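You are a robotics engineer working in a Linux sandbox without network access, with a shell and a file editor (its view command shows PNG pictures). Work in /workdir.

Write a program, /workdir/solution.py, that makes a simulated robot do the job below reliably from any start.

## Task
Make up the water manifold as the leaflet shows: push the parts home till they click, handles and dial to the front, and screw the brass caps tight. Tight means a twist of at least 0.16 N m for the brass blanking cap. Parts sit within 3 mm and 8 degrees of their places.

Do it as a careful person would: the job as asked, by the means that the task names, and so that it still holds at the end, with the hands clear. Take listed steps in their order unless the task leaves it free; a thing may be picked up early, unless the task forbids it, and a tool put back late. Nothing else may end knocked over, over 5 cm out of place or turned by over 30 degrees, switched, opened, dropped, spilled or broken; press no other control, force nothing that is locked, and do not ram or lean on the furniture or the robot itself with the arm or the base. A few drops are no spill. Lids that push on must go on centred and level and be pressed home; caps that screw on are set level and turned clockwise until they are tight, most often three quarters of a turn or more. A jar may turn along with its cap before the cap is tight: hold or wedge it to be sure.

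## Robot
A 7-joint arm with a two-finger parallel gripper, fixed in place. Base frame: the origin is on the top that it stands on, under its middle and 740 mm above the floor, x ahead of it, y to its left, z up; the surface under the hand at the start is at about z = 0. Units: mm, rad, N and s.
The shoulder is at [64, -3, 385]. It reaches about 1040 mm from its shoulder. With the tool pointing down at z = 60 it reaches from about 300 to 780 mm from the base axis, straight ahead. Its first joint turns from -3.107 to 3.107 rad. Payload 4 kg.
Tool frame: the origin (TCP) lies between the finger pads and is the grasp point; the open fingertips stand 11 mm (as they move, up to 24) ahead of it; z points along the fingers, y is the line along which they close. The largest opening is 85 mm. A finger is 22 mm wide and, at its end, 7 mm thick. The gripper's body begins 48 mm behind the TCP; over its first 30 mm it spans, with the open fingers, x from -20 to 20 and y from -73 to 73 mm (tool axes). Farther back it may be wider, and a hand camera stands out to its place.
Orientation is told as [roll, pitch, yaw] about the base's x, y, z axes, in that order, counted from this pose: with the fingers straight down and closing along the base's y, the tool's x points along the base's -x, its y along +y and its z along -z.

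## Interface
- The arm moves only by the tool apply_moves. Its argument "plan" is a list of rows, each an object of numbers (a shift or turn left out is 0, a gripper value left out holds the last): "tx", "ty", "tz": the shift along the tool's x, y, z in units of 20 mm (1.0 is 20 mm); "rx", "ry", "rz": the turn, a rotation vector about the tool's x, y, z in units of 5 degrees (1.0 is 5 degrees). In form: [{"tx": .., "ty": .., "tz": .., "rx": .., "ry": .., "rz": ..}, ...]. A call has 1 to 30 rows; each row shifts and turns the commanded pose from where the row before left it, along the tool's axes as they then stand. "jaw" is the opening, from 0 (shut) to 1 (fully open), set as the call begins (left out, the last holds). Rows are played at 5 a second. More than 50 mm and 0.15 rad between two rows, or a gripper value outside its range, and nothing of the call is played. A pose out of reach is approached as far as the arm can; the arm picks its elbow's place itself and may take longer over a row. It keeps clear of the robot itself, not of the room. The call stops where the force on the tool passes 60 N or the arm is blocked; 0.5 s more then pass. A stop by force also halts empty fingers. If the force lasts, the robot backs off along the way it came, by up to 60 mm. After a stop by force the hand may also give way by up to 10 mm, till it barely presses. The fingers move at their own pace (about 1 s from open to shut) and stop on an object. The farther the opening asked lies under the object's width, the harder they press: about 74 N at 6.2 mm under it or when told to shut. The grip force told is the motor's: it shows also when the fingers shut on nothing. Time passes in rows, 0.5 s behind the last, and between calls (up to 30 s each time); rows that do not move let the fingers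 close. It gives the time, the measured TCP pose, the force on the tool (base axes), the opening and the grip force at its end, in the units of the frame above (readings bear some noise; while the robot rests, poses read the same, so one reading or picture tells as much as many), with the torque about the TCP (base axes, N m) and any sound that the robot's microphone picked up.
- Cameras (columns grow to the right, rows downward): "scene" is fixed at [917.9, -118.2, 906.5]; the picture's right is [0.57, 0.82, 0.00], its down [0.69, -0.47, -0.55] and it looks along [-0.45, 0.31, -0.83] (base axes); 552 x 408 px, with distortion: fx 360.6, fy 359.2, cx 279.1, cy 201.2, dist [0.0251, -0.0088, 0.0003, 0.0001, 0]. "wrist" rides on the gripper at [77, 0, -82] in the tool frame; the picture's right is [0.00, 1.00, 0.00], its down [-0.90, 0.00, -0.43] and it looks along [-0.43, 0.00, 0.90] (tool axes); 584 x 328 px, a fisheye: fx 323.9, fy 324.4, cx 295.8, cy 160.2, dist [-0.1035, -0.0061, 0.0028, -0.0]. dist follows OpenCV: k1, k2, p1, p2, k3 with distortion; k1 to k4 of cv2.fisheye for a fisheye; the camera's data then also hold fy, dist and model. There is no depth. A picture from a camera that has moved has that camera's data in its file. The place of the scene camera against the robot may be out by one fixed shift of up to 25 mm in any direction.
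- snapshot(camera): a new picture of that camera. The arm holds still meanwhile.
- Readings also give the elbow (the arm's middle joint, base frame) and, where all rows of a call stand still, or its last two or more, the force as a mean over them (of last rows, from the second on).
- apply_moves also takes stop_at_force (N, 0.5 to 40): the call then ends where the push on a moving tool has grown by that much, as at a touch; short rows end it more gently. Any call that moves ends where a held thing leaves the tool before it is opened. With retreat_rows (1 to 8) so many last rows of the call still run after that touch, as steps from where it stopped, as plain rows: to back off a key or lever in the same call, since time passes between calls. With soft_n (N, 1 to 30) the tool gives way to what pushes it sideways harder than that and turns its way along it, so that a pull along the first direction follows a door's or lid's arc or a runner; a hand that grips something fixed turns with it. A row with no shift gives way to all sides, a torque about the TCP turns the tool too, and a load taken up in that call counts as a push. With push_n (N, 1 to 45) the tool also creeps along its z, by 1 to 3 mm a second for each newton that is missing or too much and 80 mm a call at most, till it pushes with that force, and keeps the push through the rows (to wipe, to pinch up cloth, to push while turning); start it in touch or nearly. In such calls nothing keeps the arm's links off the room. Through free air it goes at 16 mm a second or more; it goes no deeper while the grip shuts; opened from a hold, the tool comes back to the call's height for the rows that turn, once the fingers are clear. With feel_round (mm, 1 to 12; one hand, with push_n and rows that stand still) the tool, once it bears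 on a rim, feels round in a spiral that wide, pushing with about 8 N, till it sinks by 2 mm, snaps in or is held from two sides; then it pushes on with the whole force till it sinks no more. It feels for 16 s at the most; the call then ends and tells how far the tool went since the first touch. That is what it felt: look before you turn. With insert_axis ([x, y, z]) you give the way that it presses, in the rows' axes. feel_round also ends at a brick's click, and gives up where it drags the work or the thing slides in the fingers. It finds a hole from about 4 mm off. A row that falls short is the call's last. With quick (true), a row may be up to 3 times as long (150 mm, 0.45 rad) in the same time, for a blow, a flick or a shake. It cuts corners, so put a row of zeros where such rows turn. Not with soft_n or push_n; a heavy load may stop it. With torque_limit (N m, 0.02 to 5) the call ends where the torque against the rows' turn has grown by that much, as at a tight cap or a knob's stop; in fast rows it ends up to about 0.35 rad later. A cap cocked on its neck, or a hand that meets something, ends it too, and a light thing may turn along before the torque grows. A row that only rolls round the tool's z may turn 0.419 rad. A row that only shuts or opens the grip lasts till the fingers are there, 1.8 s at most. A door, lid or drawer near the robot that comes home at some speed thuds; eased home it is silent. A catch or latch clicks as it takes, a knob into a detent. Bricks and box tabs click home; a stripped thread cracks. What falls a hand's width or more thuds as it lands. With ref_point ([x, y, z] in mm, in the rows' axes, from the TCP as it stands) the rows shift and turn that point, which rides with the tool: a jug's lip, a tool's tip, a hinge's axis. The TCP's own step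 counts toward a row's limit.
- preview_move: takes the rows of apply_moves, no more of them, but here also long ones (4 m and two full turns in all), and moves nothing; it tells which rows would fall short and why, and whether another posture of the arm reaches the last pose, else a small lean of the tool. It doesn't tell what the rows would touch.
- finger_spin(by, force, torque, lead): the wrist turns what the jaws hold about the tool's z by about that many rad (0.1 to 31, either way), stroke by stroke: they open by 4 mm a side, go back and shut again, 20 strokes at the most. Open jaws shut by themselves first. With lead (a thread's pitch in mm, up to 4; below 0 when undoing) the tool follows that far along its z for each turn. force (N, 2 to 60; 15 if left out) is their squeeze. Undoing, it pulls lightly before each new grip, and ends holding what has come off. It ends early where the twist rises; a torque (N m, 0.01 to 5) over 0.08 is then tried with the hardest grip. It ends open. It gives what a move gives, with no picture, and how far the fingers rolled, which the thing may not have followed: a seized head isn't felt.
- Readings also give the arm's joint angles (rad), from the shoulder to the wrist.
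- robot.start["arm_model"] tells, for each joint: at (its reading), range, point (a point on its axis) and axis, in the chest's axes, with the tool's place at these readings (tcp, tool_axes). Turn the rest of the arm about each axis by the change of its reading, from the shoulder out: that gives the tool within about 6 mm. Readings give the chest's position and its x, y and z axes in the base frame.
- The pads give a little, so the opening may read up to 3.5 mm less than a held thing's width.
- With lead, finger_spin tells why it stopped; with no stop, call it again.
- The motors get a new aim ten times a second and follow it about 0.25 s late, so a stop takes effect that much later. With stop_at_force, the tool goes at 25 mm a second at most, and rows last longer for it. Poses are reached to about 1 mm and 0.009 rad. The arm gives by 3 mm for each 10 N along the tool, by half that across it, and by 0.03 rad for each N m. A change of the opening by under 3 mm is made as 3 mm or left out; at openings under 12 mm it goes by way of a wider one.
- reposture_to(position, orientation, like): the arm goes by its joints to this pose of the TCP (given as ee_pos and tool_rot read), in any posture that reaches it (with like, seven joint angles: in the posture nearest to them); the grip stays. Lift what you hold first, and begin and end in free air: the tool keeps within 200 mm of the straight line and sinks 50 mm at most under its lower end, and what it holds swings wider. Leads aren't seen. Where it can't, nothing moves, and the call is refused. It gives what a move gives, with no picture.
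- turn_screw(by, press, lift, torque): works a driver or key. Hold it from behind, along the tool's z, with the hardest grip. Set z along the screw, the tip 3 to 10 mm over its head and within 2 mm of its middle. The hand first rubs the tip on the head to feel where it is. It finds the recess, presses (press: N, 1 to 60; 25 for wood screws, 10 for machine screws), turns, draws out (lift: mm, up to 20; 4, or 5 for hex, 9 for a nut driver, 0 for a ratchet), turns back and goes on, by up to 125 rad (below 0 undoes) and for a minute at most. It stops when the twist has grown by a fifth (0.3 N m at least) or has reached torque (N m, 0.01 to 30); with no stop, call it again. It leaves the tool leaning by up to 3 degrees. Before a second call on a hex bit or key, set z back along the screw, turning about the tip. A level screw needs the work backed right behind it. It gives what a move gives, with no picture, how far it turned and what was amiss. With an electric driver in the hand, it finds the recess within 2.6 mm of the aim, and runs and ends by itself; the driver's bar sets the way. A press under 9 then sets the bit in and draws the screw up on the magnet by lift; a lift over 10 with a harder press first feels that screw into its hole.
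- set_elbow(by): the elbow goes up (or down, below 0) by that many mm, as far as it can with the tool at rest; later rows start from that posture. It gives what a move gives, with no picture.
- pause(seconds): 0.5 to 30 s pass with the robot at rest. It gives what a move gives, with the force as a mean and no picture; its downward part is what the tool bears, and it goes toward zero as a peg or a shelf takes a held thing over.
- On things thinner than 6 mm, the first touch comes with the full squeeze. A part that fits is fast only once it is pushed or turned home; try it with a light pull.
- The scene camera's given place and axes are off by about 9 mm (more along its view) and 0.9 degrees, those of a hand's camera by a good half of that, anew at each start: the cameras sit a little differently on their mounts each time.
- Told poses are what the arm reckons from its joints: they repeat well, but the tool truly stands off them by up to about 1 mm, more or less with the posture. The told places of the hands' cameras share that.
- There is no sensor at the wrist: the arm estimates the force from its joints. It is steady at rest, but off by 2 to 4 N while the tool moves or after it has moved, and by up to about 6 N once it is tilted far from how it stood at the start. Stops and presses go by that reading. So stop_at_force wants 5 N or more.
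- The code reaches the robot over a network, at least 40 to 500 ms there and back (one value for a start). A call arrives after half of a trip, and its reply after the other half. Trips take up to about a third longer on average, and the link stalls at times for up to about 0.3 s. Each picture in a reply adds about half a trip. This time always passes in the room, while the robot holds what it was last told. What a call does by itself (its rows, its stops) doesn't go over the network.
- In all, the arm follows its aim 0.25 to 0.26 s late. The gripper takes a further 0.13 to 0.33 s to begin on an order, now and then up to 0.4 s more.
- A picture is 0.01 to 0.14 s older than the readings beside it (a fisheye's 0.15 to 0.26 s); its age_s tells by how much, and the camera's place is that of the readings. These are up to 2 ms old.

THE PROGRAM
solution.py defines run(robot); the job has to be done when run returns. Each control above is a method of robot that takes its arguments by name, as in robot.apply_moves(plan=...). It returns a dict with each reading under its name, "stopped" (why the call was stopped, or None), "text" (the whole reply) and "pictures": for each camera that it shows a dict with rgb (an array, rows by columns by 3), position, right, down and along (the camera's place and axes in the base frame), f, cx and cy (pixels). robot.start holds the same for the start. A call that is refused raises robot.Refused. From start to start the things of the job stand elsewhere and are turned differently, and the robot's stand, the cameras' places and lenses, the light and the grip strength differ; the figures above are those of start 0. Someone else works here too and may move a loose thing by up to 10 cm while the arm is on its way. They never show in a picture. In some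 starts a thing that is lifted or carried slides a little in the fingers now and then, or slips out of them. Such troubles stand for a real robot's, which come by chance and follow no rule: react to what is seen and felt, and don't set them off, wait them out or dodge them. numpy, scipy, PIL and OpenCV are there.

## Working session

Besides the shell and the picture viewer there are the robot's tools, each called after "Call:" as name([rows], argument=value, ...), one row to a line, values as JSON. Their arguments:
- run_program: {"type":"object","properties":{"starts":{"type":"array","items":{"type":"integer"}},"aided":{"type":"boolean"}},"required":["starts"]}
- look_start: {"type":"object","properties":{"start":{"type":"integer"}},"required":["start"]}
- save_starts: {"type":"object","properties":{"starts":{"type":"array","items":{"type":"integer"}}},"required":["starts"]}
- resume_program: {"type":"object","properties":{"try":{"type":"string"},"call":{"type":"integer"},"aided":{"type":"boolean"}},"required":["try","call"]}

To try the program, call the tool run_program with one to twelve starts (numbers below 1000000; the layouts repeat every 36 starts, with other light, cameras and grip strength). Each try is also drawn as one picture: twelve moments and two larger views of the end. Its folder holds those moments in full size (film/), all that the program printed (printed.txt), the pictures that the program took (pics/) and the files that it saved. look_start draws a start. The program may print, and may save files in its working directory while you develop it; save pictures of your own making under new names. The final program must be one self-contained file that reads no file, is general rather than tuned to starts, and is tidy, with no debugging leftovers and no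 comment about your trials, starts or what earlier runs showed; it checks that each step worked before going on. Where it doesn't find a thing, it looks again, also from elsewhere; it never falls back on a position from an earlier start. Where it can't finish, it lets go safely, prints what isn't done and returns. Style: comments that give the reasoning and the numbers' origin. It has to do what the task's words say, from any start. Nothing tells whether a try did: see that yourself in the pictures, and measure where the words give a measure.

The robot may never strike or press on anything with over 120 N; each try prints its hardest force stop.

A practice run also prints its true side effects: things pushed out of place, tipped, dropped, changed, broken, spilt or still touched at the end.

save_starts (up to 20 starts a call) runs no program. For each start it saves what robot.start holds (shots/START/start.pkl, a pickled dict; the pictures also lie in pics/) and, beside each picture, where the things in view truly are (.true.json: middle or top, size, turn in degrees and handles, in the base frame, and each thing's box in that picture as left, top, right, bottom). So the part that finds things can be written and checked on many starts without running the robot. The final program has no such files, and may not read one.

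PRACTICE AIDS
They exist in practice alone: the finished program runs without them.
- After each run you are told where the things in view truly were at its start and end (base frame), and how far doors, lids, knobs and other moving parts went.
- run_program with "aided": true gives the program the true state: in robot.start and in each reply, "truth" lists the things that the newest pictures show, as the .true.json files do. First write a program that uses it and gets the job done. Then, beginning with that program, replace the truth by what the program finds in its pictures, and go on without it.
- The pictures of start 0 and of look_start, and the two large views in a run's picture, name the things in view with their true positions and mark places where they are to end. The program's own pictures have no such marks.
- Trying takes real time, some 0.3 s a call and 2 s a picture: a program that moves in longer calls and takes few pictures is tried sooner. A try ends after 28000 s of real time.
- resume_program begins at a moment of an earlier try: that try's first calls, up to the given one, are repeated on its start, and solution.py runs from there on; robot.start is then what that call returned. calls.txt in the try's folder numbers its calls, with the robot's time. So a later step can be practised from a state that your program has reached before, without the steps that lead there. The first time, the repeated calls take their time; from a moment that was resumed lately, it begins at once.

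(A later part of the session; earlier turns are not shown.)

```bash
cd /workdir && cat src/s2_arm.py
```

```text
# ---------------------------------------------------------------------------- the arm

OPEN = 85
SHOULDER = np.array([60., 0, 385])      # where the first two joints' axes cross
UPPER_ARM, FOREARM = 421, 314
WRIST = 309                             # from the TCP back to the wrist's middle joint
DOWN = np.diag([1., -1, -1, 1])         # fingers down, camera outwards: the last joint's middle
UPRIGHT = np.diag([-1., 1, -1])         # the tool's axes where its told orientation is zero
POLE = np.array([-58., 175])            # the robot keeps its elbow some 150 from this pole of its own
WIDEST_SWING = 1.3                      # of any joint but the last; the tool then keeps near the straight line
SPRING = 0.38                           # mm that the arm gives for each N of downward push


def fingertip(width):
    """How far the fingertips stand ahead of the TCP: the fingers swing on 57 mm links."""
    return 24.3 - 57.15 * (1 - np.cos(np.arcsin((width / 2 - 5.5) / 57.15)))


def hand_body():
    """Palm, body, camera and the arm's last links, in the tool frame."""
    return Thing("hand", [box((-20, -45, -88), (20, 45, -47)), rod(-140, -80, 38), rod(-355, -140, 45),
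                          box((-52, -25, -116), (0, 25, -80)), box((30, -15, -111), (96, 15, -79)),
                          box((0, -48, -161), (78, 48, -136))], np.eye(4))


BODY_POINTS = np.concatenate([s.skin(14 if s.half[2] < 50 else 25) for s in hand_body().solids])
BODY_POINTS = BODY_POINTS[hand_body().distance(BODY_POINTS) > -0.1]


@functools.lru_cache(maxsize=64)
def hand_points(width):
    """Points on the hand's surface at this opening, in the tool frame."""
    tip, half = fingertip(width), width / 2
    knots = [-90, -68, tip - 44, tip - 30, tip - 17, tip]
    knuckle = 60 + 0.14 * width
    points = []
    for z in spaced(-90, tip, 6):
        outer = np.interp(z, knots, [knuckle, knuckle, half + 29, half + 15, half + 9, half + 7])
        inner = np.interp(z, knots, [30, 30, half + 3, half, half, half])
        side = np.interp(z, knots, [20, 20, 19, 12, 11, 11])
        section = np.r_[lattice([-side, side], spaced(inner, outer - 8, 10), [z]),
                        lattice([-min(side, 14), 0, min(side, 14)], [outer], [z])]
        points += [section, section * [1, -1, 1]]
    return np.concatenate(points + [BODY_POINTS])


def tool_pose(reading):
    pose = shift(reading["ee_pos"])
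    pose[:3, :3] = Rotation.from_euler("xyz", reading["tool_rot"]).as_matrix() @ UPRIGHT
    return pose


def lean_of(tool):
    return np.arccos(np.clip(-tool[2, 2], -1, 1))


def to_polar(pose):
    """A tool pose as the arm feels it: bearing, reach and height of the wrist, lean (2), spin."""
    wrist = pose[:3, 3] - WRIST * pose[:3, 2] - SHOULDER
    bearing = np.arctan2(wrist[1], wrist[0])
    local = turn(-Z * bearing) @ pose
    lean = np.cross(-Z, local[:3, 2])
    lean *= np.arccos(np.clip(-local[2, 2], -1, 1)) / max(np.linalg.norm(lean), 1e-9)
    spin = yaw_of(DOWN @ turn(-lean) @ local)
    return np.array([bearing, np.hypot(*wrist[:2]), wrist[2], lean[0], lean[1], spin])


def from_polar(bearing, reach, height, lean_x, lean_y, spin):
    return (shift(SHOULDER) @ turn(Z * bearing) @ shift([reach, 0, height]) @ turn([lean_x, lean_y, 0])
            @ DOWN @ turn(Z * spin) @ shift(Z * WRIST))


def strain(pose):
    """How awkward a pose is for the arm with its elbow up: 0 is easy, inf is out of reach."""
    bearing, reach, height, _, _, spin = to_polar(pose)
    span = np.hypot(reach, height)
    # The elbow's range leaves the wrist 243 to 735 from the shoulder; beyond 1.75 rad to the
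    # left the upper arm comes near the pole.
    if not 246 < span < 722 or reach < 150 or not -2.4 < bearing < 1.75:
        return np.inf
    slope = np.arctan2(height, reach) - np.arccos((FOREARM ** 2 + span ** 2 - UPPER_ARM ** 2) / (2 * FOREARM * span))
    forearm = np.array([np.cos(slope) * np.cos(bearing), np.cos(slope) * np.sin(bearing), np.sin(slope)])
    bend = np.arccos(np.clip(forearm @ pose[:3, 2], -1, 1))
    if bend > 1.95:
        return np.inf
    elbow = SHOULDER + reach * heading(bearing) - FOREARM * forearm
    return (max(0, 290 - span) / 35 + max(0, 265 - span) / 4 + max(0, span - 680) / 40 + max(0, bend - 1.6) * 3
            + max(0, 0.35 - bend) * 3 + max(0, abs(spin) - 2) * 1.5 + max(0, bearing - 1.4) * 3
            + max(0, 160 - np.linalg.norm(elbow[:2] - POLE)) / 8)


class Joints:
    """The arm's kinematics, from the model that the robot gives at the start."""

    def __init__(self, start):
        model = start["arm_model"]
        chest = shift(start["chest position"])
        chest[:3, :3] = np.array(start["chest axes"]).T
        self.zero = np.array(model["at"])
        # The joints keep a little short of their ends; the elbow's last bit is needed close to the robot.
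        self.range = np.array(model["range"]) + np.outer([0.06, 0.06, 0.06, 0.005, 0.06, 0.06, 0.06], [1, -1])
        self.points = carry(chest, np.array(model["point"]))
        self.axes = unit(np.array(model["axis"]) @ chest[:3, :3].T)
        axes = np.array(model["tool_axes"])
        self.tool = chest @ frame(model["tcp"], axes[2], axes[0])

    def forward(self, angles):
        """The tool's pose, and a point on each joint's axis with the axes' directions."""
        moved, points, axes = np.eye(4), [], []
        for point, axis, angle in zip(self.points, self.axes, angles - self.zero):
            points.append(moved[:3, :3] @ point + moved[:3, 3])
            axes.append(moved[:3, :3] @ axis)
            step = turn(axis * angle)
            step[:3, 3] = point - step[:3, :3] @ point
            moved = moved @ step
        return moved @ self.tool, np.array(points), np.array(axes)

    def track(self, angles, path):
        """The joint angles at the end of a path, or None where the arm cannot follow it.

        Like the arm's controller this takes the least joint motion.
        """
        for goal in path:
            for _ in range(8):
                pose, points, axes = self.forward(angles)
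                spin = cv2.Rodrigues(goal[:3, :3] @ pose[:3, :3].T)[0][:, 0]
                error = np.r_[(goal[:3, 3] - pose[:3, 3]) / 300, spin]
                if np.linalg.norm(error) < 0.004:
                    break
                jacobian = np.c_[np.cross(axes, pose[:3, 3] - points) / 300, axes].T
                step = jacobian.T @ np.linalg.solve(jacobian @ jacobian.T + 5e-4 * np.eye(6), error)
                angles = np.clip(angles + step, *self.range.T)
            else:
                return None
        return angles

    def postures(self, pose, near):
        """Joint angles for a tool pose, the easiest first.  They differ in the elbow's swing and the wrist's flip.

        The last is the one to which rows would lead from the posture near.
        """
        wrist = pose[:3, 3] - WRIST * pose[:3, 2] - SHOULDER
        cosine = (wrist @ wrist - UPPER_ARM ** 2 - FOREARM ** 2) / (2 * UPPER_ARM * FOREARM)
        options = []
        for swing in np.arange(-3, 4) * 0.35:
            angles = np.array([0, 0, swing, np.arccos(np.clip(cosine, -1, 1)), 0, 0, 0])
            x, y, z = self.forward(angles)[1][5] - SHOULDER
            ahead = np.sqrt(max(wrist[:2] @ wrist[:2] - y * y, 0))
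            angles[0] = np.arctan2(wrist[1], wrist[0]) - np.arctan2(y, ahead)
            angles[1] = np.arctan2(ahead, wrist[2]) - np.arctan2(x, z)
            # The wrist's three joints turn about the tool's -z, -y and -z.
            rest = self.forward(angles)[0][:3, :3].T @ pose[:3, :3]
            hand = np.array([np.arctan2(rest[1, 2], rest[0, 2]), np.arccos(np.clip(rest[2, 2], -1, 1)),
                             np.arctan2(rest[2, 1], -rest[2, 0])])
            for wrist_angles in (-hand, wrap(hand * [-1, 1, -1] + [np.pi, 0, np.pi])):
                posture = np.r_[angles[:4], wrist_angles]
                # Short moves from there want room to the joints' ends and to the pole, and a bent wrist.
                cramped = np.maximum(0, np.abs(posture[4:]) - (1.5, 1.7, 2.3)).sum() + max(0, posture[0] - 1.2)
                cramped += max(0, 160 - np.linalg.norm(self.forward(angles)[1][3, :2] - POLE)) / 60
                cost = abs(swing) + 3 * cramped + 3 * max(0, 0.35 - hand[1]) + 0.25 * np.abs(posture - near).max()
                options.append((cost, posture))
        for _, posture in sorted(options, key=lambda option: option[0])[:9] + [(0, near)]:
            exact = self.track(np.clip(posture, *self.range.T), [pose])
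            if exact is not None:
                yield exact


def link_points(points):
    """Points along the upper arm and the forearm, which are about 50 mm in radius."""
    return np.r_[np.linspace(points[2], points[3], 6), np.linspace(points[3], points[5], 9)]


def mishap(stopped):
    """The error for a move that was stopped.  The robot's own limits only rule out that one way."""
    return (NoWay if "out of reach" in stopped or "robot's body" in stopped else Trouble)(stopped)


class Arm:
    """Moves the tool clear of the known things, and keeps count of the commanded pose."""

    def __init__(self, robot, obstacles):
        self.robot, self.obstacles = robot, obstacles
        self.joints = Joints(robot.start)
        self.reading = robot.start
        self.pose = tool_pose(self.reading)
        self.opening = OPEN
        self.load = None            # points of a held part, in the tool frame
        self.sounds = ""            # the names of all that was heard, one after the other

    @property
    def measured(self):
        return tool_pose(self.reading)

    @property
    def angles(self):
        return np.array(self.reading["joint angles"])

    @property
    def force(self):
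        return np.array(self.reading["ft_force"])

    @property
    def width(self):
        return self.reading["gripper_width"]

    def call(self, control, **arguments):
        try:
            self.reading = getattr(self.robot, control)(**arguments)
        except self.robot.Refused as refusal:
            raise Refusal(f"{control} was refused: {refusal}")
        self.sounds += str(self.reading.get("heard") or "")
        return self.reading["stopped"]

    def play(self, path, **options):
        """Plays up to 30 poses as rows.  Returns why the call stopped early, or None."""
        rows = []
        for a, b in zip([self.pose] + path, path):
            move, spin = difference(a, b)
            values = np.r_[move / 20, spin / (5 * DEG)]
            rows.append(dict(zip(("tx", "ty", "tz", "rx", "ry", "rz"), values.tolist())))
        stopped = self.call("apply_moves", plan=rows, **options)
        self.pose = path[-1]
        if not stopped and "out of reach" in self.reading["text"]:
            stopped = "out of reach"
        if stopped:
            self.pose = self.measured
        return stopped

    def move(self, goal, step=30):
        """A short straight move that is expected to meet nothing."""
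        self.follow(straight(self.pose, goal, step))

    def feel(self, goal, force, step=5):
        """A slow straight move that ends at a touch.  Tells whether there was one."""
        path = straight(self.pose, goal, step)
        for first in range(0, len(path), 30):
            stopped = self.play(path[first:first + 30], stop_at_force=force)
            if stopped and "as much as was asked" not in stopped:
                raise Trouble(stopped)
            if stopped:
                return True
        return False

    def aim(self, goal):
        """What to command to get to a goal farther on: the joints' friction holds the tool off by up to 2 mm."""
        return shift((self.pose - self.measured)[:3, 3].clip(-2, 2)) @ goal

    def swing(self, goal, posture, splits=3):
        """Takes the tool to a pose by turning each joint evenly to its angle in the posture.

        The robot refuses a wide swing or picks a way of its own for it, so that is made in pieces.
        Rows will do for a small piece that it refuses, as it does near its pole.
        """
        if np.abs(posture - self.angles)[:6].max() < WIDEST_SWING:
            orientation = Rotation.from_matrix(goal[:3, :3] @ UPRIGHT).as_euler("xyz")
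            with contextlib.suppress(Refusal):
                stopped = self.call("reposture_to", position=goal[:3, 3].tolist(), orientation=orientation.tolist(),
                                    like=posture.tolist())
                self.pose = self.measured if stopped else goal
                if stopped:
                    raise mishap(stopped)
                return
        if not splits:
            return self.move(goal)
        half_way = (self.angles + posture) / 2
        self.swing(self.joints.forward(half_way)[0], half_way, splits - 1)
        self.swing(goal, posture, splits - 1)

    def roll(self, goal):
        """Turns the tool about its own axis by the last joint alone, so that the others do not shake it."""
        self.swing(goal, self.angles - np.eye(7)[6] * difference(self.measured, goal)[1][2])

    def grip(self, opening):
        if abs(opening - self.opening) > 0.5:
            self.opening = opening
            self.play([self.pose], jaw=min(opening / OPEN, 1))

    def follow(self, path):
        """Plays a path that is expected to meet nothing."""
        for first in range(0, len(path), 30):
            stopped = self.play(path[first:first + 30])
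            if stopped:
                raise mishap(stopped)
        move, spin = difference(self.pose, self.measured)
        if np.linalg.norm(move) > 6 or np.linalg.norm(spin) > 0.05:
            self.pose = self.measured
            raise Trouble("the tool fell short of its pose")

    def clearance(self, poses, opening, load=None, ignore=(), limit=30):
        """For each tool pose the least gap between the things and the hand with its load."""
        points = hand_points(opening) if load is None else np.r_[hand_points(opening), load]
        things = [t for t in self.obstacles() if t not in ignore]
        return gaps(things, carry(np.array(poses), points), limit).min(-1)

    @staticmethod
    def hop(poses, points, things, margin):
        """Lifts a row of poses into the lowest arch on which the points pass over the things, or gives None."""
        points = carry(np.array(poses), points)
        lifts = np.maximum(0, margin - points[..., 2].min(-1))
        for _ in range(24):
            raised = points + lifts[:, None, None] * Z
            blocked = gaps(things, raised, margin).min(-1) < margin
            if not blocked.any():
                return [shift(Z * lift) @ pose for lift, pose in zip(lifts, poses)]
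            # The neighbours of a blocked pose rise too, since the hand sweeps what lies between.
            lifts += 18 * (np.convolve(blocked, [1, 1, 1])[1:-1] > 0)
            lifts = np.minimum(np.maximum.accumulate(lifts), np.maximum.accumulate(lifts[::-1])[::-1])
        return None

    def can_swing(self, angles, posture, points, things, margin):
        """Whether the hand's points and the arm's links stay clear on the even way between two postures."""
        count = int(np.abs(posture - angles) @ (24, 24, 12, 18, 8, 10, 4)) + 2       # the hand then steps by some 30 mm
        tools, places, _ = map(np.array, zip(*map(self.joints.forward, np.linspace(angles, posture, count))))
        links = gaps([t for t in things if t.name != "stand"], np.array([link_points(p) for p in places]), 70).min(-1)
        elbow = np.minimum(np.linalg.norm(places[:, 3, :2] - POLE, axis=1), 130)
        points = carry(tools[1:], points)
        # An arm that stands too near to something may still move away from it.
        return (links.min() >= links[0] and elbow.min() >= elbow[0]
                and points[..., 2].min() > margin and gaps(things, points, margin).min() >= margin)

    def swings(self, angles, arch, *room):
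        """Poses with their postures that lead to the arch's end: at once if that is free, else by way of its middle."""
        postures = self.joints.postures(arch[-1], angles)
        for posture in itertools.islice(postures, 2) if len(arch) > 1 else postures:
            if self.can_swing(angles, posture, *room):
                return [(arch[-1], posture)]
        if len(arch) == 1:
            raise NoWay("the arm has no free way")
        first = self.swings(angles, arch[:len(arch) // 2], *room)
        return first + self.swings(first[-1][1], arch[len(arch) // 2:], *room)

    def plan(self, start, angles, goal, opening, load=None, ignore=()):
        """A free way up, round the robot's axis and down: its top at the start, its swings, its last posture.

        The long part goes by the joints, since rows would let the elbow sag and the wrist flip over.
        """
        points = hand_points(opening) if load is None else np.r_[hand_points(opening), load]
        things = [t for t in self.obstacles() if t not in ignore]
        a, b = to_polar(start), to_polar(goal)
        change = np.abs(b - a)
        length = change[0] * max(a[1], b[1]) + np.hypot(*change[1:3]) + 150 * np.hypot(*change[3:5])
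        count = int(max(length / 42, (np.linalg.norm(change[3:]) + change[0]) / 0.16)) + 2
        # A higher arch leaves room for the wrist to flip over; a closer one gets out of a tight corner.
        for height, margin in ((20, 13), (60, 13), (10, 7)):
            arch = self.hop([from_polar(*p) for p in np.linspace(a, b, count)], points, things, height)
            if arch is None:
                continue
            up, down = straight(start, arch[0], 25), straight(arch[-1], goal, 25)
            at_top = self.joints.track(angles, up)
            room = self.clearance([start] + up + down, opening, ignore=ignore, limit=1)
            if at_top is None or room.min() < min(room[0], 0):
                continue
            with contextlib.suppress(NoWay):
                swings = self.swings(at_top, arch[1:], points, things, margin)
                at_goal = self.joints.track(swings[-1][1], down)
                if at_goal is not None:
                    return arch[0], swings, at_goal
        raise NoWay("the arm has no free way")

    def go(self, goal, opening=None):
        """Travels to a pose over whatever stands between.  An empty hand takes the opening on the way."""
        width = self.width if opening is None else max(opening, self.width)
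        top, swings, _ = self.plan(self.pose, self.angles, goal, width, self.load)
        if top[2, 3] > self.pose[2, 3] + 1:
            self.move(top)
        if opening is not None:
            self.grip(opening)
        for pose, posture in swings:
            self.swing(pose, posture)
        if goal[2, 3] < self.pose[2, 3] - 1:
            self.move(goal)
```

```bash
cd /workdir && cat src/s4_plan.py
```

```text
# ---------------------------------------------------------------------------- holds and places

HOVER = 90              # the hand waits this far behind a hold, where the camera sees the part well
ABOVE = 45              # a carried part stops this far above its place, clear of any socket's rim
BENCH_GAP = 2           # left between the fingertips and the bench
TOUCH = 7               # a push that is surely a touch: the force reading drifts by up to 4 N
FIRM = 54               # above the firmest push fit (45 N) and below the arm's own stop (60 N)
PUSH = 40               # how far a part is pushed out of a tight spot at one go
STROKE = 90 * DEG       # the jaws then feel a cap's axis from two sides, at a stroke's two ends


class Hold:
    """A tool pose that grips a part; part_pose is the part's pose, maybe taken end for end."""

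    def __init__(self, tool, part_pose, width, cost=0):
        self.tool, self.part_pose, self.width, self.cost = tool, part_pose, width, cost
        self.opening = None
        self.view = None            # of a cap, a picture taken as the jaws have shut
        self.lifted = shift(Z * 30) @ tool

    @property
    def hover(self):
        return self.tool @ shift(-Z * HOVER)

    def tool_for(self, part_pose):
        return part_pose @ np.linalg.inv(self.part_pose) @ self.tool


def leaning_tools(closing, lean):
    """Both tool orientations that close along a direction and lean about it."""
    level = unit(np.cross(closing, Z))
    z = np.cross(closing, level) * np.cos(lean) - level * np.sin(lean)
    return [frame((0, 0, 0), z, np.cross(side * closing, z)) for side in (1, -1)]


def upright_holds(part, pose):
    """Holds from above on a part that stands on one of its ends."""
    width, depth = part.top_hold
    upside_down = pose[2, 2] < 0
    if upside_down and part.kind == "valve":
        width, depth = 27, 11
    top = carry(pose, np.array([Z * (0 if upside_down else part.length)]))[0]
    sides = [(bearing * DEG, width, 0) for bearing in range(0, 180, 15)]
    if part.kind == "gauge":
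        # It is held by its two faces, or else by its rim.
        sides = [(yaw_of(pose), width, 0), (yaw_of(pose) + np.pi / 2, 50, 0.5)]
    for (bearing, width, cost), lean in itertools.product(sides, np.arange(-60, 61, 15) * DEG):
        for tool in leaning_tools(heading(bearing), lean):
            tip = top + (tool[:3, 2] - Z) * depth / 2
            tip[2] = max(tip[2], top[2] - part.length + BENCH_GAP + 1 + 11 * abs(np.sin(lean)))
            yield Hold(shift(tip) @ tool @ shift(-Z * fingertip(width)), pose, width, cost + abs(lean) * 3)


def pinch(part, pose, middle, closing, width, leans, cost=0, deep=True):
    """Holds round a point of a lying part.  The fingertips go down to what it lies on, or only 4 mm past the point."""
    ground = max(carry(pose, part.skin)[:, 2].min(), 0) + BENCH_GAP + 4 * (part.kind == "cap")
    if part.kind == "valve":
        # Deeper down the jaws would meet the lever of a valve that lies on it.
        ground = max(ground, middle[2] - 14)
    for lean in np.array(leans) * DEG:
        for tool in leaning_tools(closing, lean):
            # With the pads' ends at the point, their lowest corner would stand this far above the ground.
            room = middle[2] - 11 * abs(tool[2, 0]) - (width / 2 + 13) * abs(closing[2]) - ground
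            down = unit(closing * closing[2] - Z)
            tip = middle + 11 * (tool[:3, 2] - down * (down @ tool[:3, 2]))
            tip += down * (room / -down[2] if deep else 4 - 11 * abs(np.sin(lean)))
            if deep or room > 4 - 11 * abs(np.sin(lean)):
                yield Hold(shift(tip) @ tool @ shift(-Z * fingertip(width)), pose, width,
                           cost + 4 * max(0, abs(lean) - 50 * DEG))


def lying_holds(part, pose, loose):
    """Holds on a lying part.  Leaning towards its upper end lets the hand stand it up."""
    axis = pose[:3, 2]
    across = unit(np.cross(Z, axis))
    places = [(pose[:3, 3] + axis * along + across * offset * np.sign(across @ pose[:3, 0]), width, offset)
              for along, width, offset in part.pinches]
    on_rim = part.kind == "gauge" and abs(pose[2, 0]) < 0.5
    if on_rim:
        places[0] = places[0][0], part.top_hold[0], 0
    if part.kind == "valve" and abs(pose[2, 0]) > 0.5:
        # A lever that is not at the side is no use for the grip.
        del places[0]
    yield from pinch(part, pose, places[0][0], across, places[0][1], range(-60, 61, 5))
    if not loose:
        return
    # What lies against a fixture may still be had near one end, by a shallow grip, by a hand that
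    # tilts so that one finger stays above the fixture, or from end to end.
    leans = range(-60, 61, 15)
    for i, (middle, width, _) in enumerate(places):
        is_round = width < 40 and not (on_rim and i == 0)
        for tilt in (0, -12, 12, -24, 24) if is_round else (0,):
            closing = turn(axis * tilt * DEG)[:3, :3] @ across
            cost = 0.3 + 0.4 * i + abs(tilt) / 20
            yield from pinch(part, pose, middle, closing, width, leans, cost + 0.5, deep=False)
            if i and not tilt:
                yield from pinch(part, pose, middle, closing, width, leans, cost)
    if part.kind == "gauge" and not on_rim:
        for angle in (-50, -25, 25, 50):
            yield from pinch(part, pose, places[0][0], turn(Z * angle * DEG)[:3, :3] @ across, 50, leans, 0.5)
    elif part.length < 70:
        for side, deep in itertools.product((0, -6, 6), (True, False)):
            middle = pose[:3, 3] + axis * part.length / 2 + across * side
            yield from pinch(part, pose, middle, axis, part.length, leans, 1 + abs(side) / 10 + 0.5 * (not deep), deep)


def holds(part, pose, loose=False):
    """The holds in which the jaws square a part up for fitting; loose ones only serve to move it."""
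    if is_upright(pose):
        return list(upright_holds(part, pose))
    ends = [pose, pose @ upside_down(part.length)] if part.reversible else [pose]
    return [hold for end in ends for hold in lying_holds(part, end, loose)]


class Planner:
    """Chooses how to hold a part and where to take it."""

    def __init__(self, arm):
        self.arm = arm
        self.tried = []             # tool poses of the present step's earlier tries

    def cost(self, tool):
        """The arm's strain at a pose; a new try prefers other poses than those that have failed."""
        like = [difference(tool, other) for other in self.tried]
        return strain(tool) + 2 * sum(np.linalg.norm(move) < 25 and np.linalg.norm(spin) < 0.3 for move, spin in like)

    def is_free(self, tools, opening, part, margin):
        lowest = carry(np.array(tools), hand_points(opening))[..., 2].min()
        return (lowest > BENCH_GAP - 1
                and self.arm.clearance(tools, opening, ignore=[part], limit=margin).min() >= margin)

    def free_holds(self, part, candidates, margin):
        """The holds that the hand can come down to and lift from, with cost and opening, cheapest first."""
        found = []
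        for hold in candidates:
            hold.cost += max(self.cost(hold.tool), strain(hold.hover), strain(shift(Z * 40) @ hold.tool))
            way = [hold.tool @ shift(-Z * back) for back in (0, 20, 45, HOVER)]
            for extra, cost in ((20, 0), (11, 1), (7, 2)):
                hold.opening = min(hold.width + extra, OPEN)
                if (hold.cost < np.inf and self.is_free(way[:1], hold.opening, part, margin)
                        and self.is_free(way[1:], hold.opening, part, margin)):
                    if not self.is_free([shift(Z * up) @ hold.tool for up in (20, 45, 70)], hold.opening, part, margin):
                        # Under the robot's plate, say, the only way out is the way in.
                        hold.lifted, cost = hold.hover, cost + 3
                    hold.cost += cost
                    found.append(hold)
                    break
        return sorted(found, key=lambda hold: hold.cost)

    def placings(self, part, hold, poses, margin):
        """Of (cost, pose) pairs those to which the hold can bring the part, with the arm's cost added."""
        options = []
        for cost, placed in poses:
            tool = hold.tool_for(placed)
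            spin = to_polar(tool)[5]
            cost += max(self.cost(tool), strain(shift(Z * 60) @ tool)) + 4 * max(0, lean_of(tool) - 45 * DEG)
            options.append((cost + 0.25 * abs(spin - to_polar(hold.tool)[5]) + 0.3 * abs(spin), placed))
        for cost, placed in sorted(options, key=lambda option: option[0]):
            way = [shift(Z * up) @ hold.tool_for(placed) for up in (1, 15, 35, 60)]
            if cost < np.inf and self.is_free(way, min(hold.width + 12, OPEN), part, margin):
                yield cost, placed

    def rehearse(self, part, hold, places, start):
        """The first of the places that the arm can go through with, and its state there; or None."""
        arm, way_in_and_out = self.arm, straight(hold.hover, hold.tool, 30) + straight(hold.tool, hold.lifted, 30)
        try:
            gripping = arm.joints.track(arm.plan(*start, hold.hover, hold.opening)[2], way_in_and_out)
        except NoWay:
            return None
        load = carry(np.linalg.inv(hold.tool) @ hold.part_pose, part.skin)
        for placed in places if gripping is not None else ():
            above = shift(Z * ABOVE) @ hold.tool_for(placed)
            try:
                angles = arm.plan(hold.lifted, gripping, above, hold.width, load, ignore=[part])[2]
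            except NoWay:
                continue
            if arm.joints.track(angles, [hold.tool_for(placed), above, shift(Z * (60 - ABOVE)) @ above]) is not None:
                return placed, (above, angles)
        return None

    def fitting(self, part, pose, seat, start, margin):
        """A hold on the part at this pose, and the pose in which that puts it on its seat; or None."""
        # With more lean than this the hand would lie on the manifold.
        candidates = [h for h in holds(part, pose) if lean_of(h.tool_for(seat)) < 71 * DEG]
        turns = [((part.has_front and angle != 0) * (0.8 + abs(angle) / 180), seat @ turn(Z * angle * DEG))
                 for angle in range(-180, 180, 15)]
        options = []
        for hold in self.free_holds(part, candidates, margin)[:24]:
            places = list(itertools.islice(self.placings(part, hold, turns, margin), 7))[::3]
            if places:
                options.append((hold.cost + places[0][0], hold, [placed for _, placed in places]))
        for _, hold, places in sorted(options, key=lambda option: option[0])[:8]:
            result = self.rehearse(part, hold, places, start)
            if result:
                return hold, result[0]
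        return None

    def spots(self, part, bench):
        """Costs and places round the manifold with room for a part and for the hand, the handiest first."""
        grid = lattice(np.arange(-440, 450, 40), np.arange(-240, 250, 40), [20])
        points = carry(bench, grid)
        room = gaps([t for t in self.arm.obstacles() if t is not part], points, 130)
        radius = np.hypot(*(points - SHOULDER)[:, :2].T)
        cost = np.abs(radius - 520) / 100 + (130 - room) / 30 + np.linalg.norm(points - part.middle, axis=1) / 500
        # Near the bench's front edge a part that rolls would fall to the floor.
        cost += np.maximum(0, -120 - grid[:, 1]) / 80
        chosen = []
        for i in np.argsort(cost):
            if room[i] > 55 and all(np.linalg.norm(points[i] - points[j]) > 100 for j in chosen):
                chosen.append(i)
        return [(cost[i], points[i] * [1, 1, 0]) for i in chosen[:6]]

    def resting(self, part, seat, bench, start, margin):
        """A hold and a place on the bench from which the part can then be fitted; or None."""
        def rests(hold):
            """The ways of resting that leave the jaws as level as they were, and the hand above the bench."""
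            tools = [(hold.tool_for(rest), rest) for rest in part.handy]
            return [rest for tool, rest in tools
                    if abs(tool[2, 1]) < abs(hold.tool[2, 1]) + 0.2 and lean_of(tool) < 61 * DEG]

        candidates = self.free_holds(part, [h for h in holds(part, part.pose, loose=True) if rests(h)], margin)
        options = []
        for (far, spot), hold in itertools.product(self.spots(part, bench), candidates[:4] + candidates[4:40:6]):
            poses = [shift(spot) @ turn(Z * yaw * DEG) @ rest for rest in rests(hold) for yaw in range(0, 360, 30)]
            # The next hold is easiest with the part's upper end towards the robot.
            poses = [(far + hold.cost + placed[:3, 2] @ unit(spot - SHOULDER * [1, 1, 0]), placed) for placed in poses]
            best = itertools.islice(self.placings(part, hold, poses, 8), 3)
            options += [(cost, hold, placed) for cost, placed in best]
        for _, hold, placed in sorted(options, key=lambda option: option[0]):
            result = self.rehearse(part, hold, [placed], start)
            if result and self.fitting(part, placed, seat, result[1], 7):
                return hold, placed
        return None

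    def pushing(self, part):
        """For a part that no hold fits, the poses between which the shut fingertips push it into the open; or None."""
        things, skin = [t for t in self.arm.obstacles() if t is not part], carry(part.pose, part.skin)
        ways = []
        for way in map(heading, np.arctan2(*part.pose[1::-1, 2]) + np.arange(0, 360, 20) * DEG):
            rooms = gaps(things, skin + 2 * Z + np.linspace(0, PUSH, 5)[:, None, None] * way, 30)
            if rooms.min() > rooms[0].min() - 1.5:
                radius = np.hypot(*(part.middle + PUSH * way - SHOULDER)[:2])
                ways.append((abs(radius - 520) / 15 - rooms[-1].mean(), way))
        leans = [np.eye(4)] + [turn(heading(a * DEG) * lean * DEG) for lean in (20, 35, 50) for a in range(0, 360, 45)]
        tips = hand_points(0)[hand_points(0)[:, 2] > 0] - fingertip(0) * Z
        for _, way in sorted(ways, key=lambda option: option[0]):
            rear, options = skin[skin @ way < (skin @ way).min() + 4], []
            for lean, spin, side in itertools.product(leans, range(4), (0, -7, 7)):
                tool = lean @ frame((0, 0, 0), -Z, way) @ turn(Z * spin * np.pi / 2)
                tip = rear.mean(0) + side * np.cross(Z, way) - 19 * way
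                tip[2] = max(rear[:, 2].min() - 8, skin[:, 2].min(), 0) + 3.5 - carry(tool, tips)[:, 2].min()
                tool = shift(tip) @ tool @ shift(-Z * fingertip(0))
                options.append((self.cost(tool) + lean_of(tool) + abs(side) / 10, tool))
            for cost, tool in sorted(options, key=lambda option: option[0]):
                path = straight(tool, shift((PUSH + 10) * way) @ tool, 12)
                if (cost + strain(path[-1]) < np.inf and self.is_free(path + [shift(Z * 30) @ path[-1]], 0, part, 2)
                        and self.is_free([shift(Z * up) @ tool for up in (0, 15, 30)], 0, None, 2)):
                    return tool, path[-1]
        return None

    def pressing(self, part):
        """The tool pose in which the shut fingertips rest on a seated part's upper end."""
        top, options = carry(part.pose, part.length * Z[None])[0], []
        # Close to the robot the hand has to lean.  It then pushes with the long outer edge of one
        # fingertip, and that edge has to lie across the gauge's round head.
        for yaw in (90, 270) if part.kind == "gauge" else range(0, 360, 15):
            for lean in np.arange(-30, 31, 10) * DEG:
                tool = (shift(top) @ turn(Z * (yaw_of(part.pose) + yaw * DEG)) @ DOWN @ turn(X * lean)
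                        @ shift([0, -7 * np.sign(lean), -fingertip(0)]))
                spin = to_polar(tool)[5]
                cost = max(self.cost(tool), strain(shift(-Z * FIRM * SPRING) @ tool)) + 4 * abs(lean)
                options.append((cost + 0.3 * abs(spin) + 0.3 * abs(spin - to_polar(self.arm.pose)[5]), tool))
        for cost, tool in sorted(options, key=lambda option: option[0]):
            if cost < np.inf and self.is_free([tool, shift(Z * 30) @ tool], 0, part, 5):
                return tool
        raise NoWay(f"the hand cannot get on top of the {part.name}")

    def turning(self, part, angle):
        """A hold on a seated part, and the tool poses that turn it by the angle, or by as much of it as they can."""
        holds = [h for h in upright_holds(part, part.pose) if lean_of(h.tool) < 31 * DEG]
        holds = self.free_holds(part, holds, 4)
        for share in (1, 0.5, 0.25):
            steps = np.sign(angle) * spaced(0, abs(share * angle), 0.12)[1:]
            # Seen from above the tool's spin runs clockwise.
            for hold in sorted(holds, key=lambda h: h.cost + abs(to_polar(h.tool)[5] - share * angle / 2)):
                path = [hold.tool_for(part.pose @ turn(Z * step)) for step in steps]
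                if (abs(to_polar(hold.tool)[5] - share * angle) < 2.6 and max(map(strain, path)) < np.inf
                        and self.is_free(path, hold.opening, part, 4)):
                    return hold, path
        raise NoWay(f"the hand cannot turn the {part.name}")

    def screwing(self, cap):
        """An upright hold at which a stroke begins; it is deep enough for all of the cap's way down."""
        options, width = [], cap.top_hold[0]
        for yaw in range(0, 360, 15):
            tool = shift(Z * (fingertip(width) - 2.5)) @ cap.seat @ turn(Z * yaw * DEG) @ DOWN
            # The last joint is kept away from its ends, where the others would have to help it.
            options.append((self.cost(tool) + abs(to_polar(tool)[5] + STROKE / 2), Hold(tool, cap.seat, width)))
        for cost, hold in sorted(options, key=lambda option: option[0]):
            hold.opening = width + 10
            way = [shift(Z * 30) @ hold.tool] + [hold.tool @ turn(Z * a) for a in spaced(0, STROKE, 0.3)]
            if cost < np.inf and self.arm.clearance(way, hold.opening, ignore=[cap, cap.base]).min() > 3:
                return hold
        raise NoWay("the hand cannot get on top of the cap")
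```

```bash
cd /workdir && cat src/s5_job.py
```

```text
# ---------------------------------------------------------------------------- the job

TIGHT = 0.3                     # N m: the 0.16 that is asked for, and the wrist's friction
TRIES = 8
FRONT_TOLERANCE = 4 * DEG       # 8 degrees are allowed; a look is good to about 1


def kit():
    """The parts in the leaflet's order, each with its port's place and the height of its foot."""
    pipes = [pipe("long pipe", 96), pipe("short pipe", 66), pipe("long pipe", 96), pipe("short pipe", 66)]
    fittings = [valve("blue"), valve("red"), valve("green"), coupler()]
    ends = [cap(), cap(), cap(), gauge()]
    for x, lower, middle, upper in zip(PORTS, pipes, fittings, ends):
        lower.place = x, PORT_FLOOR
        middle.place = x, PORT_FLOOR + lower.length - SOCKET_DEPTH
        upper.place = x, middle.place[1] + middle.length - (CAP_SET if upper.kind == "cap" else SOCKET_DEPTH)
        upper.base = middle
    # The red valve is the lowest, so its cap goes on while its neighbours leave the most room.
    return pipes + fittings + [ends[1], ends[0], ends[2], ends[3]]


class Job:
    def __init__(self, robot):
        self.parts = kit()
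        self.scene = Scene(robot, self.parts)
        self.arm, self.camera = self.scene.arm, self.scene.camera
        self.planner = Planner(self.arm)
        self.held = None            # the part in the hand, and the hold with which it was taken
        self.done = []
        self.clicks_due = 0         # how many clicks the present step has to make
        self.pushes_unanswered = 0  # how often it has given the firmest push and heard no click

    def run(self):
        self.persist(self.scene.survey)
        for part in self.parts:
            part.seat = self.scene.manifold.pose @ shift([part.place[0], 0, part.place[1]]) @ turn(-Z * np.pi / 2)
        for part in self.parts:
            self.arm.sounds, self.planner.tried = "", []
            self.clicks_due, self.pushes_unanswered = int(part.kind != "cap"), 0
            self.persist(self.mount, part)
            self.done.append(part)

    def persist(self, step, *arguments):
        """Tries a step until it works.  Every try begins with an empty hand and a new look."""
        tries_left = TRIES
        while True:
            try:
                return step(*arguments)
            except Trouble as trouble:
                print("trouble:", trouble)
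                self.recover()
                # A long search that has failed is not worth repeating as often.
                tries_left -= 3 if isinstance(trouble, Lost) else 1
                if tries_left <= 0:
                    raise

    def mount(self, part):
        if part.kind == "cap" and (part.seated or "pop" in self.arm.sounds or not part.base.seated):
            self.restore_valve(part)
        for _ in range(6):
            if not part.seated:
                self.bring(part)
        if not part.seated:
            raise Trouble(f"the {part.name} is still not within the hand's reach")
        if part.kind == "cap":
            self.screw(part)
        else:
            self.secure(part)

    # ------------------------------------------------------------------------ carrying

    def bring(self, part):
        """Sets the part loosely on its seat or, if it lies awkwardly for that, gets it to a better spot."""
        self.scene.inspect(part)
        # The hand keeps ample room round it, and less only where it has to.
        if not (any(self.put_on_seat(part, margin) or self.put_aside(part, margin) for margin in (7, 2.5))
                or self.make_room(part) or self.push_out(part) or self.put_aside(part, 1)):
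            raise Trouble(f"the hand finds no hold on the {part.name}")

    def put_on_seat(self, part, margin):
        start = self.arm.pose, self.arm.angles
        plan = not self.scene.leans(part) and self.planner.fitting(part, part.pose, part.seat, start, margin)
        if plan:
            self.pick(part, plan[0])
            if part.kind == "cap":
                self.set_cap(plan[1])
            else:
                self.insert(plan[1])
            part.seated, part.turned = True, 0
            self.release(plan[1].copy())
        return bool(plan)

    def make_room(self, part):
        """Puts aside a loose part that lies so near to this one that it may be in the hand's way."""
        for other in self.parts:
            if other is not part and not other.seated and other.gap(carry(part.pose, part.skin), 40).min() < 40:
                self.scene.inspect(other)
                if self.put_aside(other, 2.5):
                    return True
        return False

    def push_out(self, part):
        plan = self.planner.pushing(part)
        if plan:
            self.planner.tried.append(plan[0])
            self.arm.go(shift(Z * 30) @ plan[0], 0)
            if self.arm.feel(self.arm.aim(plan[0]), TOUCH, step=3) and self.arm.pose[2, 3] > plan[0][2, 3] + 5:
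                raise Trouble(f"the hand met something beside the {part.name}")
            self.arm.feel(shift((plan[1] - plan[0])[:3, 3]) @ self.arm.pose, TOUCH + 2)
            self.arm.move(shift(Z * 30) @ self.arm.pose)
        return bool(plan)

    def put_aside(self, part, margin):
        plan = self.planner.resting(part, part.seat, self.scene.manifold.pose, (self.arm.pose, self.arm.angles), margin)
        if plan:
            self.pick(part, plan[0])
            self.set_down(plan[1])
        return bool(plan)

    def pick(self, part, hold):
        arm = self.arm
        self.planner.tried.append(hold.tool)
        arm.go(hold.hover, hold.opening)
        if not self.scene.bears_out(part, self.camera.shoot()):
            part.pose = None
            raise Trouble(f"the {part.name} is no longer where it was")
        # The fingertips may well meet the bench at the very end.
        touched = arm.feel(hold.tool @ shift(-Z * 12), TOUCH + 2) or arm.feel(arm.aim(hold.tool), TOUCH + 2, step=3)
        if touched and np.linalg.norm(difference(arm.measured, hold.tool)[0]) > 4:
            arm.move(hold.hover)
            raise Trouble(f"the hand met something on its way to the {part.name}")
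        arm.grip(0)
        if abs(arm.width - hold.width + 1) > 4:
            width = arm.width
            arm.grip(hold.opening)
            arm.move(hold.hover)
            raise Trouble(f"the jaws closed to {width:.0f} mm, which is not the {part.name}")
        # The jaws have centred the part between them; the other way it lies as far off as the hand stands.
        hold.tool = hold.tool @ shift(difference(hold.tool, arm.measured)[0] * [1, 0, 1])
        hold.width = arm.width
        if part.kind == "cap":
            hold.view = self.camera.shoot()
        self.held, part.pose, part.seated = (part, hold), None, False
        arm.load = carry(np.linalg.inv(hold.tool) @ hold.part_pose, part.skin)
        if arm.feel(hold.lifted, 25):
            raise Trouble(f"the {part.name} is caught")

    def carry_to(self, placed):
        """Carries the held part to above a pose.  Returns the tool pose that puts it there."""
        part, hold = self.held
        goal = hold.tool_for(placed)
        self.planner.tried.append(goal)
        self.arm.go(shift(Z * ABOVE) @ goal)
        if self.arm.width < hold.width - 4:
            raise Trouble(f"the {part.name} has slipped out")
        return goal

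    def release(self, placed):
        arm = self.arm
        part, hold = self.held
        arm.grip(min(hold.width + 13, OPEN))
        self.held, arm.load, part.pose = None, None, placed
        arm.move(shift(Z * 60) @ arm.pose)

    def set_down(self, placed):
        goal = self.carry_to(placed)
        self.arm.feel(shift(Z * 4) @ goal, TOUCH) or self.arm.feel(shift(-Z * 8) @ goal, TOUCH, step=2)
        self.release(placed)

    def lower(self, goal, *heights):
        """Lowers the hand to each of these heights above a pose.  Returns the height of a touch, or 0."""
        for height in heights:
            near = height < 5
            if self.arm.feel(self.arm.aim(shift(Z * height) @ goal), TOUCH - near, step=1.5 if near else 3):
                return self.arm.measured[2, 3] - goal[2, 3]
        return 0

    def insert(self, placed):
        """Lowers the held part into its socket, in which it slides freely up to the last millimetre."""
        arm, goal, half_way = self.arm, self.carry_to(placed), SOCKET_DEPTH / 2 + 1
        if self.lower(goal, 36, 29, 7) > half_way:
            arm.play([arm.pose] * 5, push_n=10, feel_round=6, insert_axis=(-arm.pose[2, :3]).tolist())
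            arm.pose = arm.measured
            if arm.pose[2, 3] > goal[2, 3] + half_way:
                arm.move(shift(Z * 30) @ arm.pose)
                raise Trouble(f"the {self.held[0].name} does not go onto its seat")

    def set_cap(self, placed):
        """Lowers the held cap half way over its thread; once let go it slides down the rest by itself.

        Farther down the thread pulls it to the middle, and the hand would then pull the valve askew.
        So would a cap that has slid in the fingers.
        """
        (cap, hold), goal = self.held, self.carry_to(placed)
        touch = self.lower(goal, 20, 12)
        if not touch and has_slid(Thing("cap", cap.solids, hold.part_pose), hold.view, self.camera.shoot()):
            raise Trouble("the cap has slid in the fingers")
        if (touch or self.lower(goal, 7.5, 2.5)) > 4 and not self.is_threaded():
            self.arm.move(shift(Z * 30) @ self.arm.pose)
            raise Trouble("the cap does not go onto its thread")

    def is_threaded(self):
        """Whether the held cap has caught its thread, by a pull well under the 15 N that lift a valve off."""
        start = self.arm.pose
        if self.open_joints <= 0 and not self.arm.feel(shift(Z * 5) @ start, TOUCH, step=1) and self.open_joints <= 0:
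            return False
        self.arm.move(start)
        return True

    def recover(self):
        """Leaves the hand empty and in free air.  A part that it still holds is put back where it was."""
        arm = self.arm
        arm.pose = arm.measured
        if self.held:
            hold = self.held[1]
            try:
                if arm.width > hold.width - 4 and arm.opening == 0:
                    self.set_down(hold.part_pose)
            except Trouble as trouble:
                print("trouble:", trouble)
        if self.held or arm.opening < arm.width - 1:
            self.held, arm.load = None, None
            arm.grip(min(arm.width + 13, OPEN))
        if arm.pose[2, 3] < 280:
            ways = [straight(arm.pose, goal, 17) for goal in (shift(Z * 50) @ arm.pose, arm.pose @ shift(-Z * 50))]
            arm.play(max(ways, key=lambda way: arm.clearance(way, round(arm.width), limit=10).sum()))

    # ------------------------------------------------------------------------ making fast

    @property
    def open_joints(self):
        """How many push fits have yet to click.  One that is pulled askew comes apart with a pop."""
        return self.clicks_due + self.arm.sounds.count("pop") - self.arm.sounds.count("snap")

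    def take_top(self, part, hold):
        """Brings the open jaws round the upper end of a seated part."""
        arm, depth = self.arm, part.top_hold[1]
        self.planner.tried.append(hold.tool)
        arm.go(shift(Z * (depth + 25)) @ hold.tool, hold.opening)
        if arm.feel(shift(Z * 10) @ hold.tool, TOUCH + 2) or arm.feel(arm.aim(hold.tool), TOUCH + 2):
            raise Trouble(f"the hand met something at the {part.name}")

    def leave_top(self, part):
        self.arm.move(shift(Z * (part.top_hold[1] + 25)) @ self.arm.pose)

    def secure(self, part):
        """Turns a seated part to the front and presses it home."""
        if part.has_front:
            self.turn_to_front(part)
        if self.open_joints > 0:
            self.press(part)
            if part.has_front and abs(self.scene.measure_front(part)) > 1.5 * FRONT_TOLERANCE:
                raise Trouble(f"the {part.name} has turned under the push")

    def turn_to_front(self, part):
        arm = self.arm
        for _ in range(8):
            error, fast = self.scene.measure_front(part), self.open_joints <= 0
            if abs(error) < FRONT_TOLERANCE * (1.5 if fast else 1):
                return
            hold, path = self.planner.turning(part, -error)
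            self.take_top(part, hold)
            arm.grip(0 if fast else hold.width - 4)
            # A part that has clicked does not turn, so it is drawn out of its catch first.
            while self.open_joints <= 0 and arm.pose[2, 3] < hold.tool[2, 3] + 15:
                arm.play([shift(Z * 1.5) @ arm.pose] * 2)
            if self.open_joints <= 0:
                raise Trouble(f"the {part.name} does not come out of its catch")
            arm.follow([shift(Z * 3 * fast) @ pose for pose in path])
            arm.grip(hold.opening)
            self.leave_top(part)
        raise Trouble(f"the {part.name} does not turn to the front")

    def press(self, part):
        """Pushes on the part's upper end with the shut fingertips until all joints below have clicked."""
        arm = self.arm
        tool = self.planner.pressing(part)
        self.planner.tried.append(tool)
        arm.go(shift(Z * 32) @ tool, 0)
        touched = arm.feel(shift(Z * 6) @ tool, TOUCH)
        idle = arm.force
        if not (touched or arm.feel(arm.aim(shift(-Z * 9) @ tool), TOUCH, step=2)):
            part.pose, part.seated = None, False
            raise Trouble(f"the {part.name} is not on its seat")
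        first, drift = arm.pose, np.zeros(3)
        while self.open_joints > 0 and arm.force[2] < FIRM - 2:
            if not -4 < arm.measured[2, 3] - tool[2, 3] < 12 or arm.pose[2, 3] < tool[2, 3] - 35:
                break
            # The arm gives sideways under a push, and 5 N from the side undo a joint.  So the hand
            # follows the side force, and goes on drifting that way (it takes 0.5 mm for each N).
            side = (arm.force - idle) * [1, 1, 0]
            drift = (drift + 0.12 * side).clip(-1.5, 1.5)
            down = min(7, FIRM - arm.force[2]) * SPRING
            if arm.play([shift(drift + 0.2 * side - Z * down) @ arm.pose] * 2):
                break
        height = arm.measured[2, 3] - tool[2, 3]
        arm.follow(straight(arm.pose, first, 6) + straight(first, shift(Z * 32) @ first, 12))
        if abs(height) > 3.5:
            raise Trouble(f"the {part.name} stands {height:.0f} mm off its height")
        if self.open_joints > 0:
            # Two clicks at once may sound as one, so what stays silent under two such pushes is home.
            self.pushes_unanswered += 1
            if self.pushes_unanswered < 2:
                raise Trouble(f"the {part.name} has not clicked")
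            self.clicks_due -= self.open_joints

    def spin(self, cap):
        """Turns a cap on its valve, stroke by stroke.  Tells whether the twist rose to TIGHT.

        A hand that is 1 mm off the cap's axis wrenches the valve out of its catch.  But shut jaws
        pull the hand onto that axis, so it is learnt from where they stand, at each end of each stroke.
        """
        arm, hold = self.arm, self.planner.screwing(cap)
        self.take_top(cap, hold)
        start, stroke = hold.tool, turn(Z * STROKE)
        free_run = 2 * np.pi * CAP_TRAVEL / PITCH - 0.8
        pops, tight = arm.sounds.count("pop"), False

        def centred(share):
            closing = arm.measured[:3, 1]
            return shift(share * closing * (closing @ (arm.measured - start)[:3, 3])) @ start

        for pose in (stroke, np.eye(4)):
            arm.roll(start @ pose)
            arm.grip(hold.width - 3)
            start = centred(1)
            arm.grip(hold.opening)
        while not tight and cap.turned < free_run + 8 and arm.sounds.count("pop") == pops:
            arm.roll(start)
            arm.grip(hold.width - 3)
            if arm.width < hold.width - 2.5:
                break
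            start = centred(0.3)
            if cap.turned < free_run - 0.1:
                # This light grip slips before it could strip a thread that is tight sooner.
                angle = min(STROKE, free_run - cap.turned)
                arm.roll(start @ turn(Z * angle) @ shift(Z * PITCH * angle / (2 * np.pi)))
                start = centred(0.3)
            else:
                angle = 1
                tight = "torque asked for" in (arm.call("finger_spin", by=angle, torque=TIGHT, lead=PITCH) or "")
                arm.pose, arm.opening = arm.measured, arm.width
            cap.turned += angle
            arm.grip(hold.opening)
        arm.grip(hold.opening)
        self.leave_top(cap)
        return tight and arm.sounds.count("pop") == pops

    def screw(self, cap):
        """Screws a cap tight, and checks that it has gone down its thread and that its valve has held."""
        pops = self.arm.sounds.count("pop")
        tight = self.open_joints <= 0 and self.spin(cap)
        depth = self.scene.measure_depth(cap)
        if self.arm.sounds.count("pop") > pops or not self.valve_holds(cap):
            cap.turned -= STROKE
            raise Trouble(f"the {cap.base.name} has come loose")
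        if depth < CAP_TRAVEL - 3:
            self.take_off(cap)
            raise Trouble("the cap has not gone down its thread")
        if not tight:
            cap.turned -= 4
            raise Trouble("the cap does not get tight")

    def valve_holds(self, cap):
        return self.open_joints <= 0 and abs(self.scene.measure_front(cap.base)) < 1.75 * FRONT_TOLERANCE

    def restore_valve(self, cap):
        """Fits a valve anew that has come loose or turned.  It does not click home with its cap on."""
        if not cap.base.seated:
            if cap.seated:
                cap.pose, cap.seated = None, False
            self.clicks_due += 1 - self.open_joints
            self.mount(cap.base)
        elif not self.valve_holds(cap):
            if cap.seated:
                self.take_off(cap)
            self.secure(cap.base)

    def take_off(self, cap):
        """Unscrews a cap and sets it on the bench.  Under a push a loose valve follows by about a third."""
        arm, hold = self.arm, self.planner.screwing(cap)
        self.take_top(cap, hold)
        for _ in range(int(2 * max(cap.turned, 0) / STROKE) + 4):
            arm.roll(hold.tool @ turn(Z * STROKE))
            arm.grip(0)
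            arm.play([arm.pose] * 2 + straight(arm.pose, hold.tool, 30), push_n=12)
            arm.pose = arm.measured
            arm.grip(hold.opening)
            arm.move(hold.tool)
        self.leave_top(cap)
        cap.pose, cap.turned = cap.seat.copy(), 0
        if not any(self.put_aside(cap, margin) for margin in (7, 2.5)):
            raise Trouble("the hand finds no way to take the cap off")


def run(robot):
    job = Job(robot)
    try:
        job.run()
    except Trouble:
        print("not done:", ", ".join(part.name for part in job.parts if not (part in job.done and part.seated)))
    else:
        print("the manifold is made up")
```

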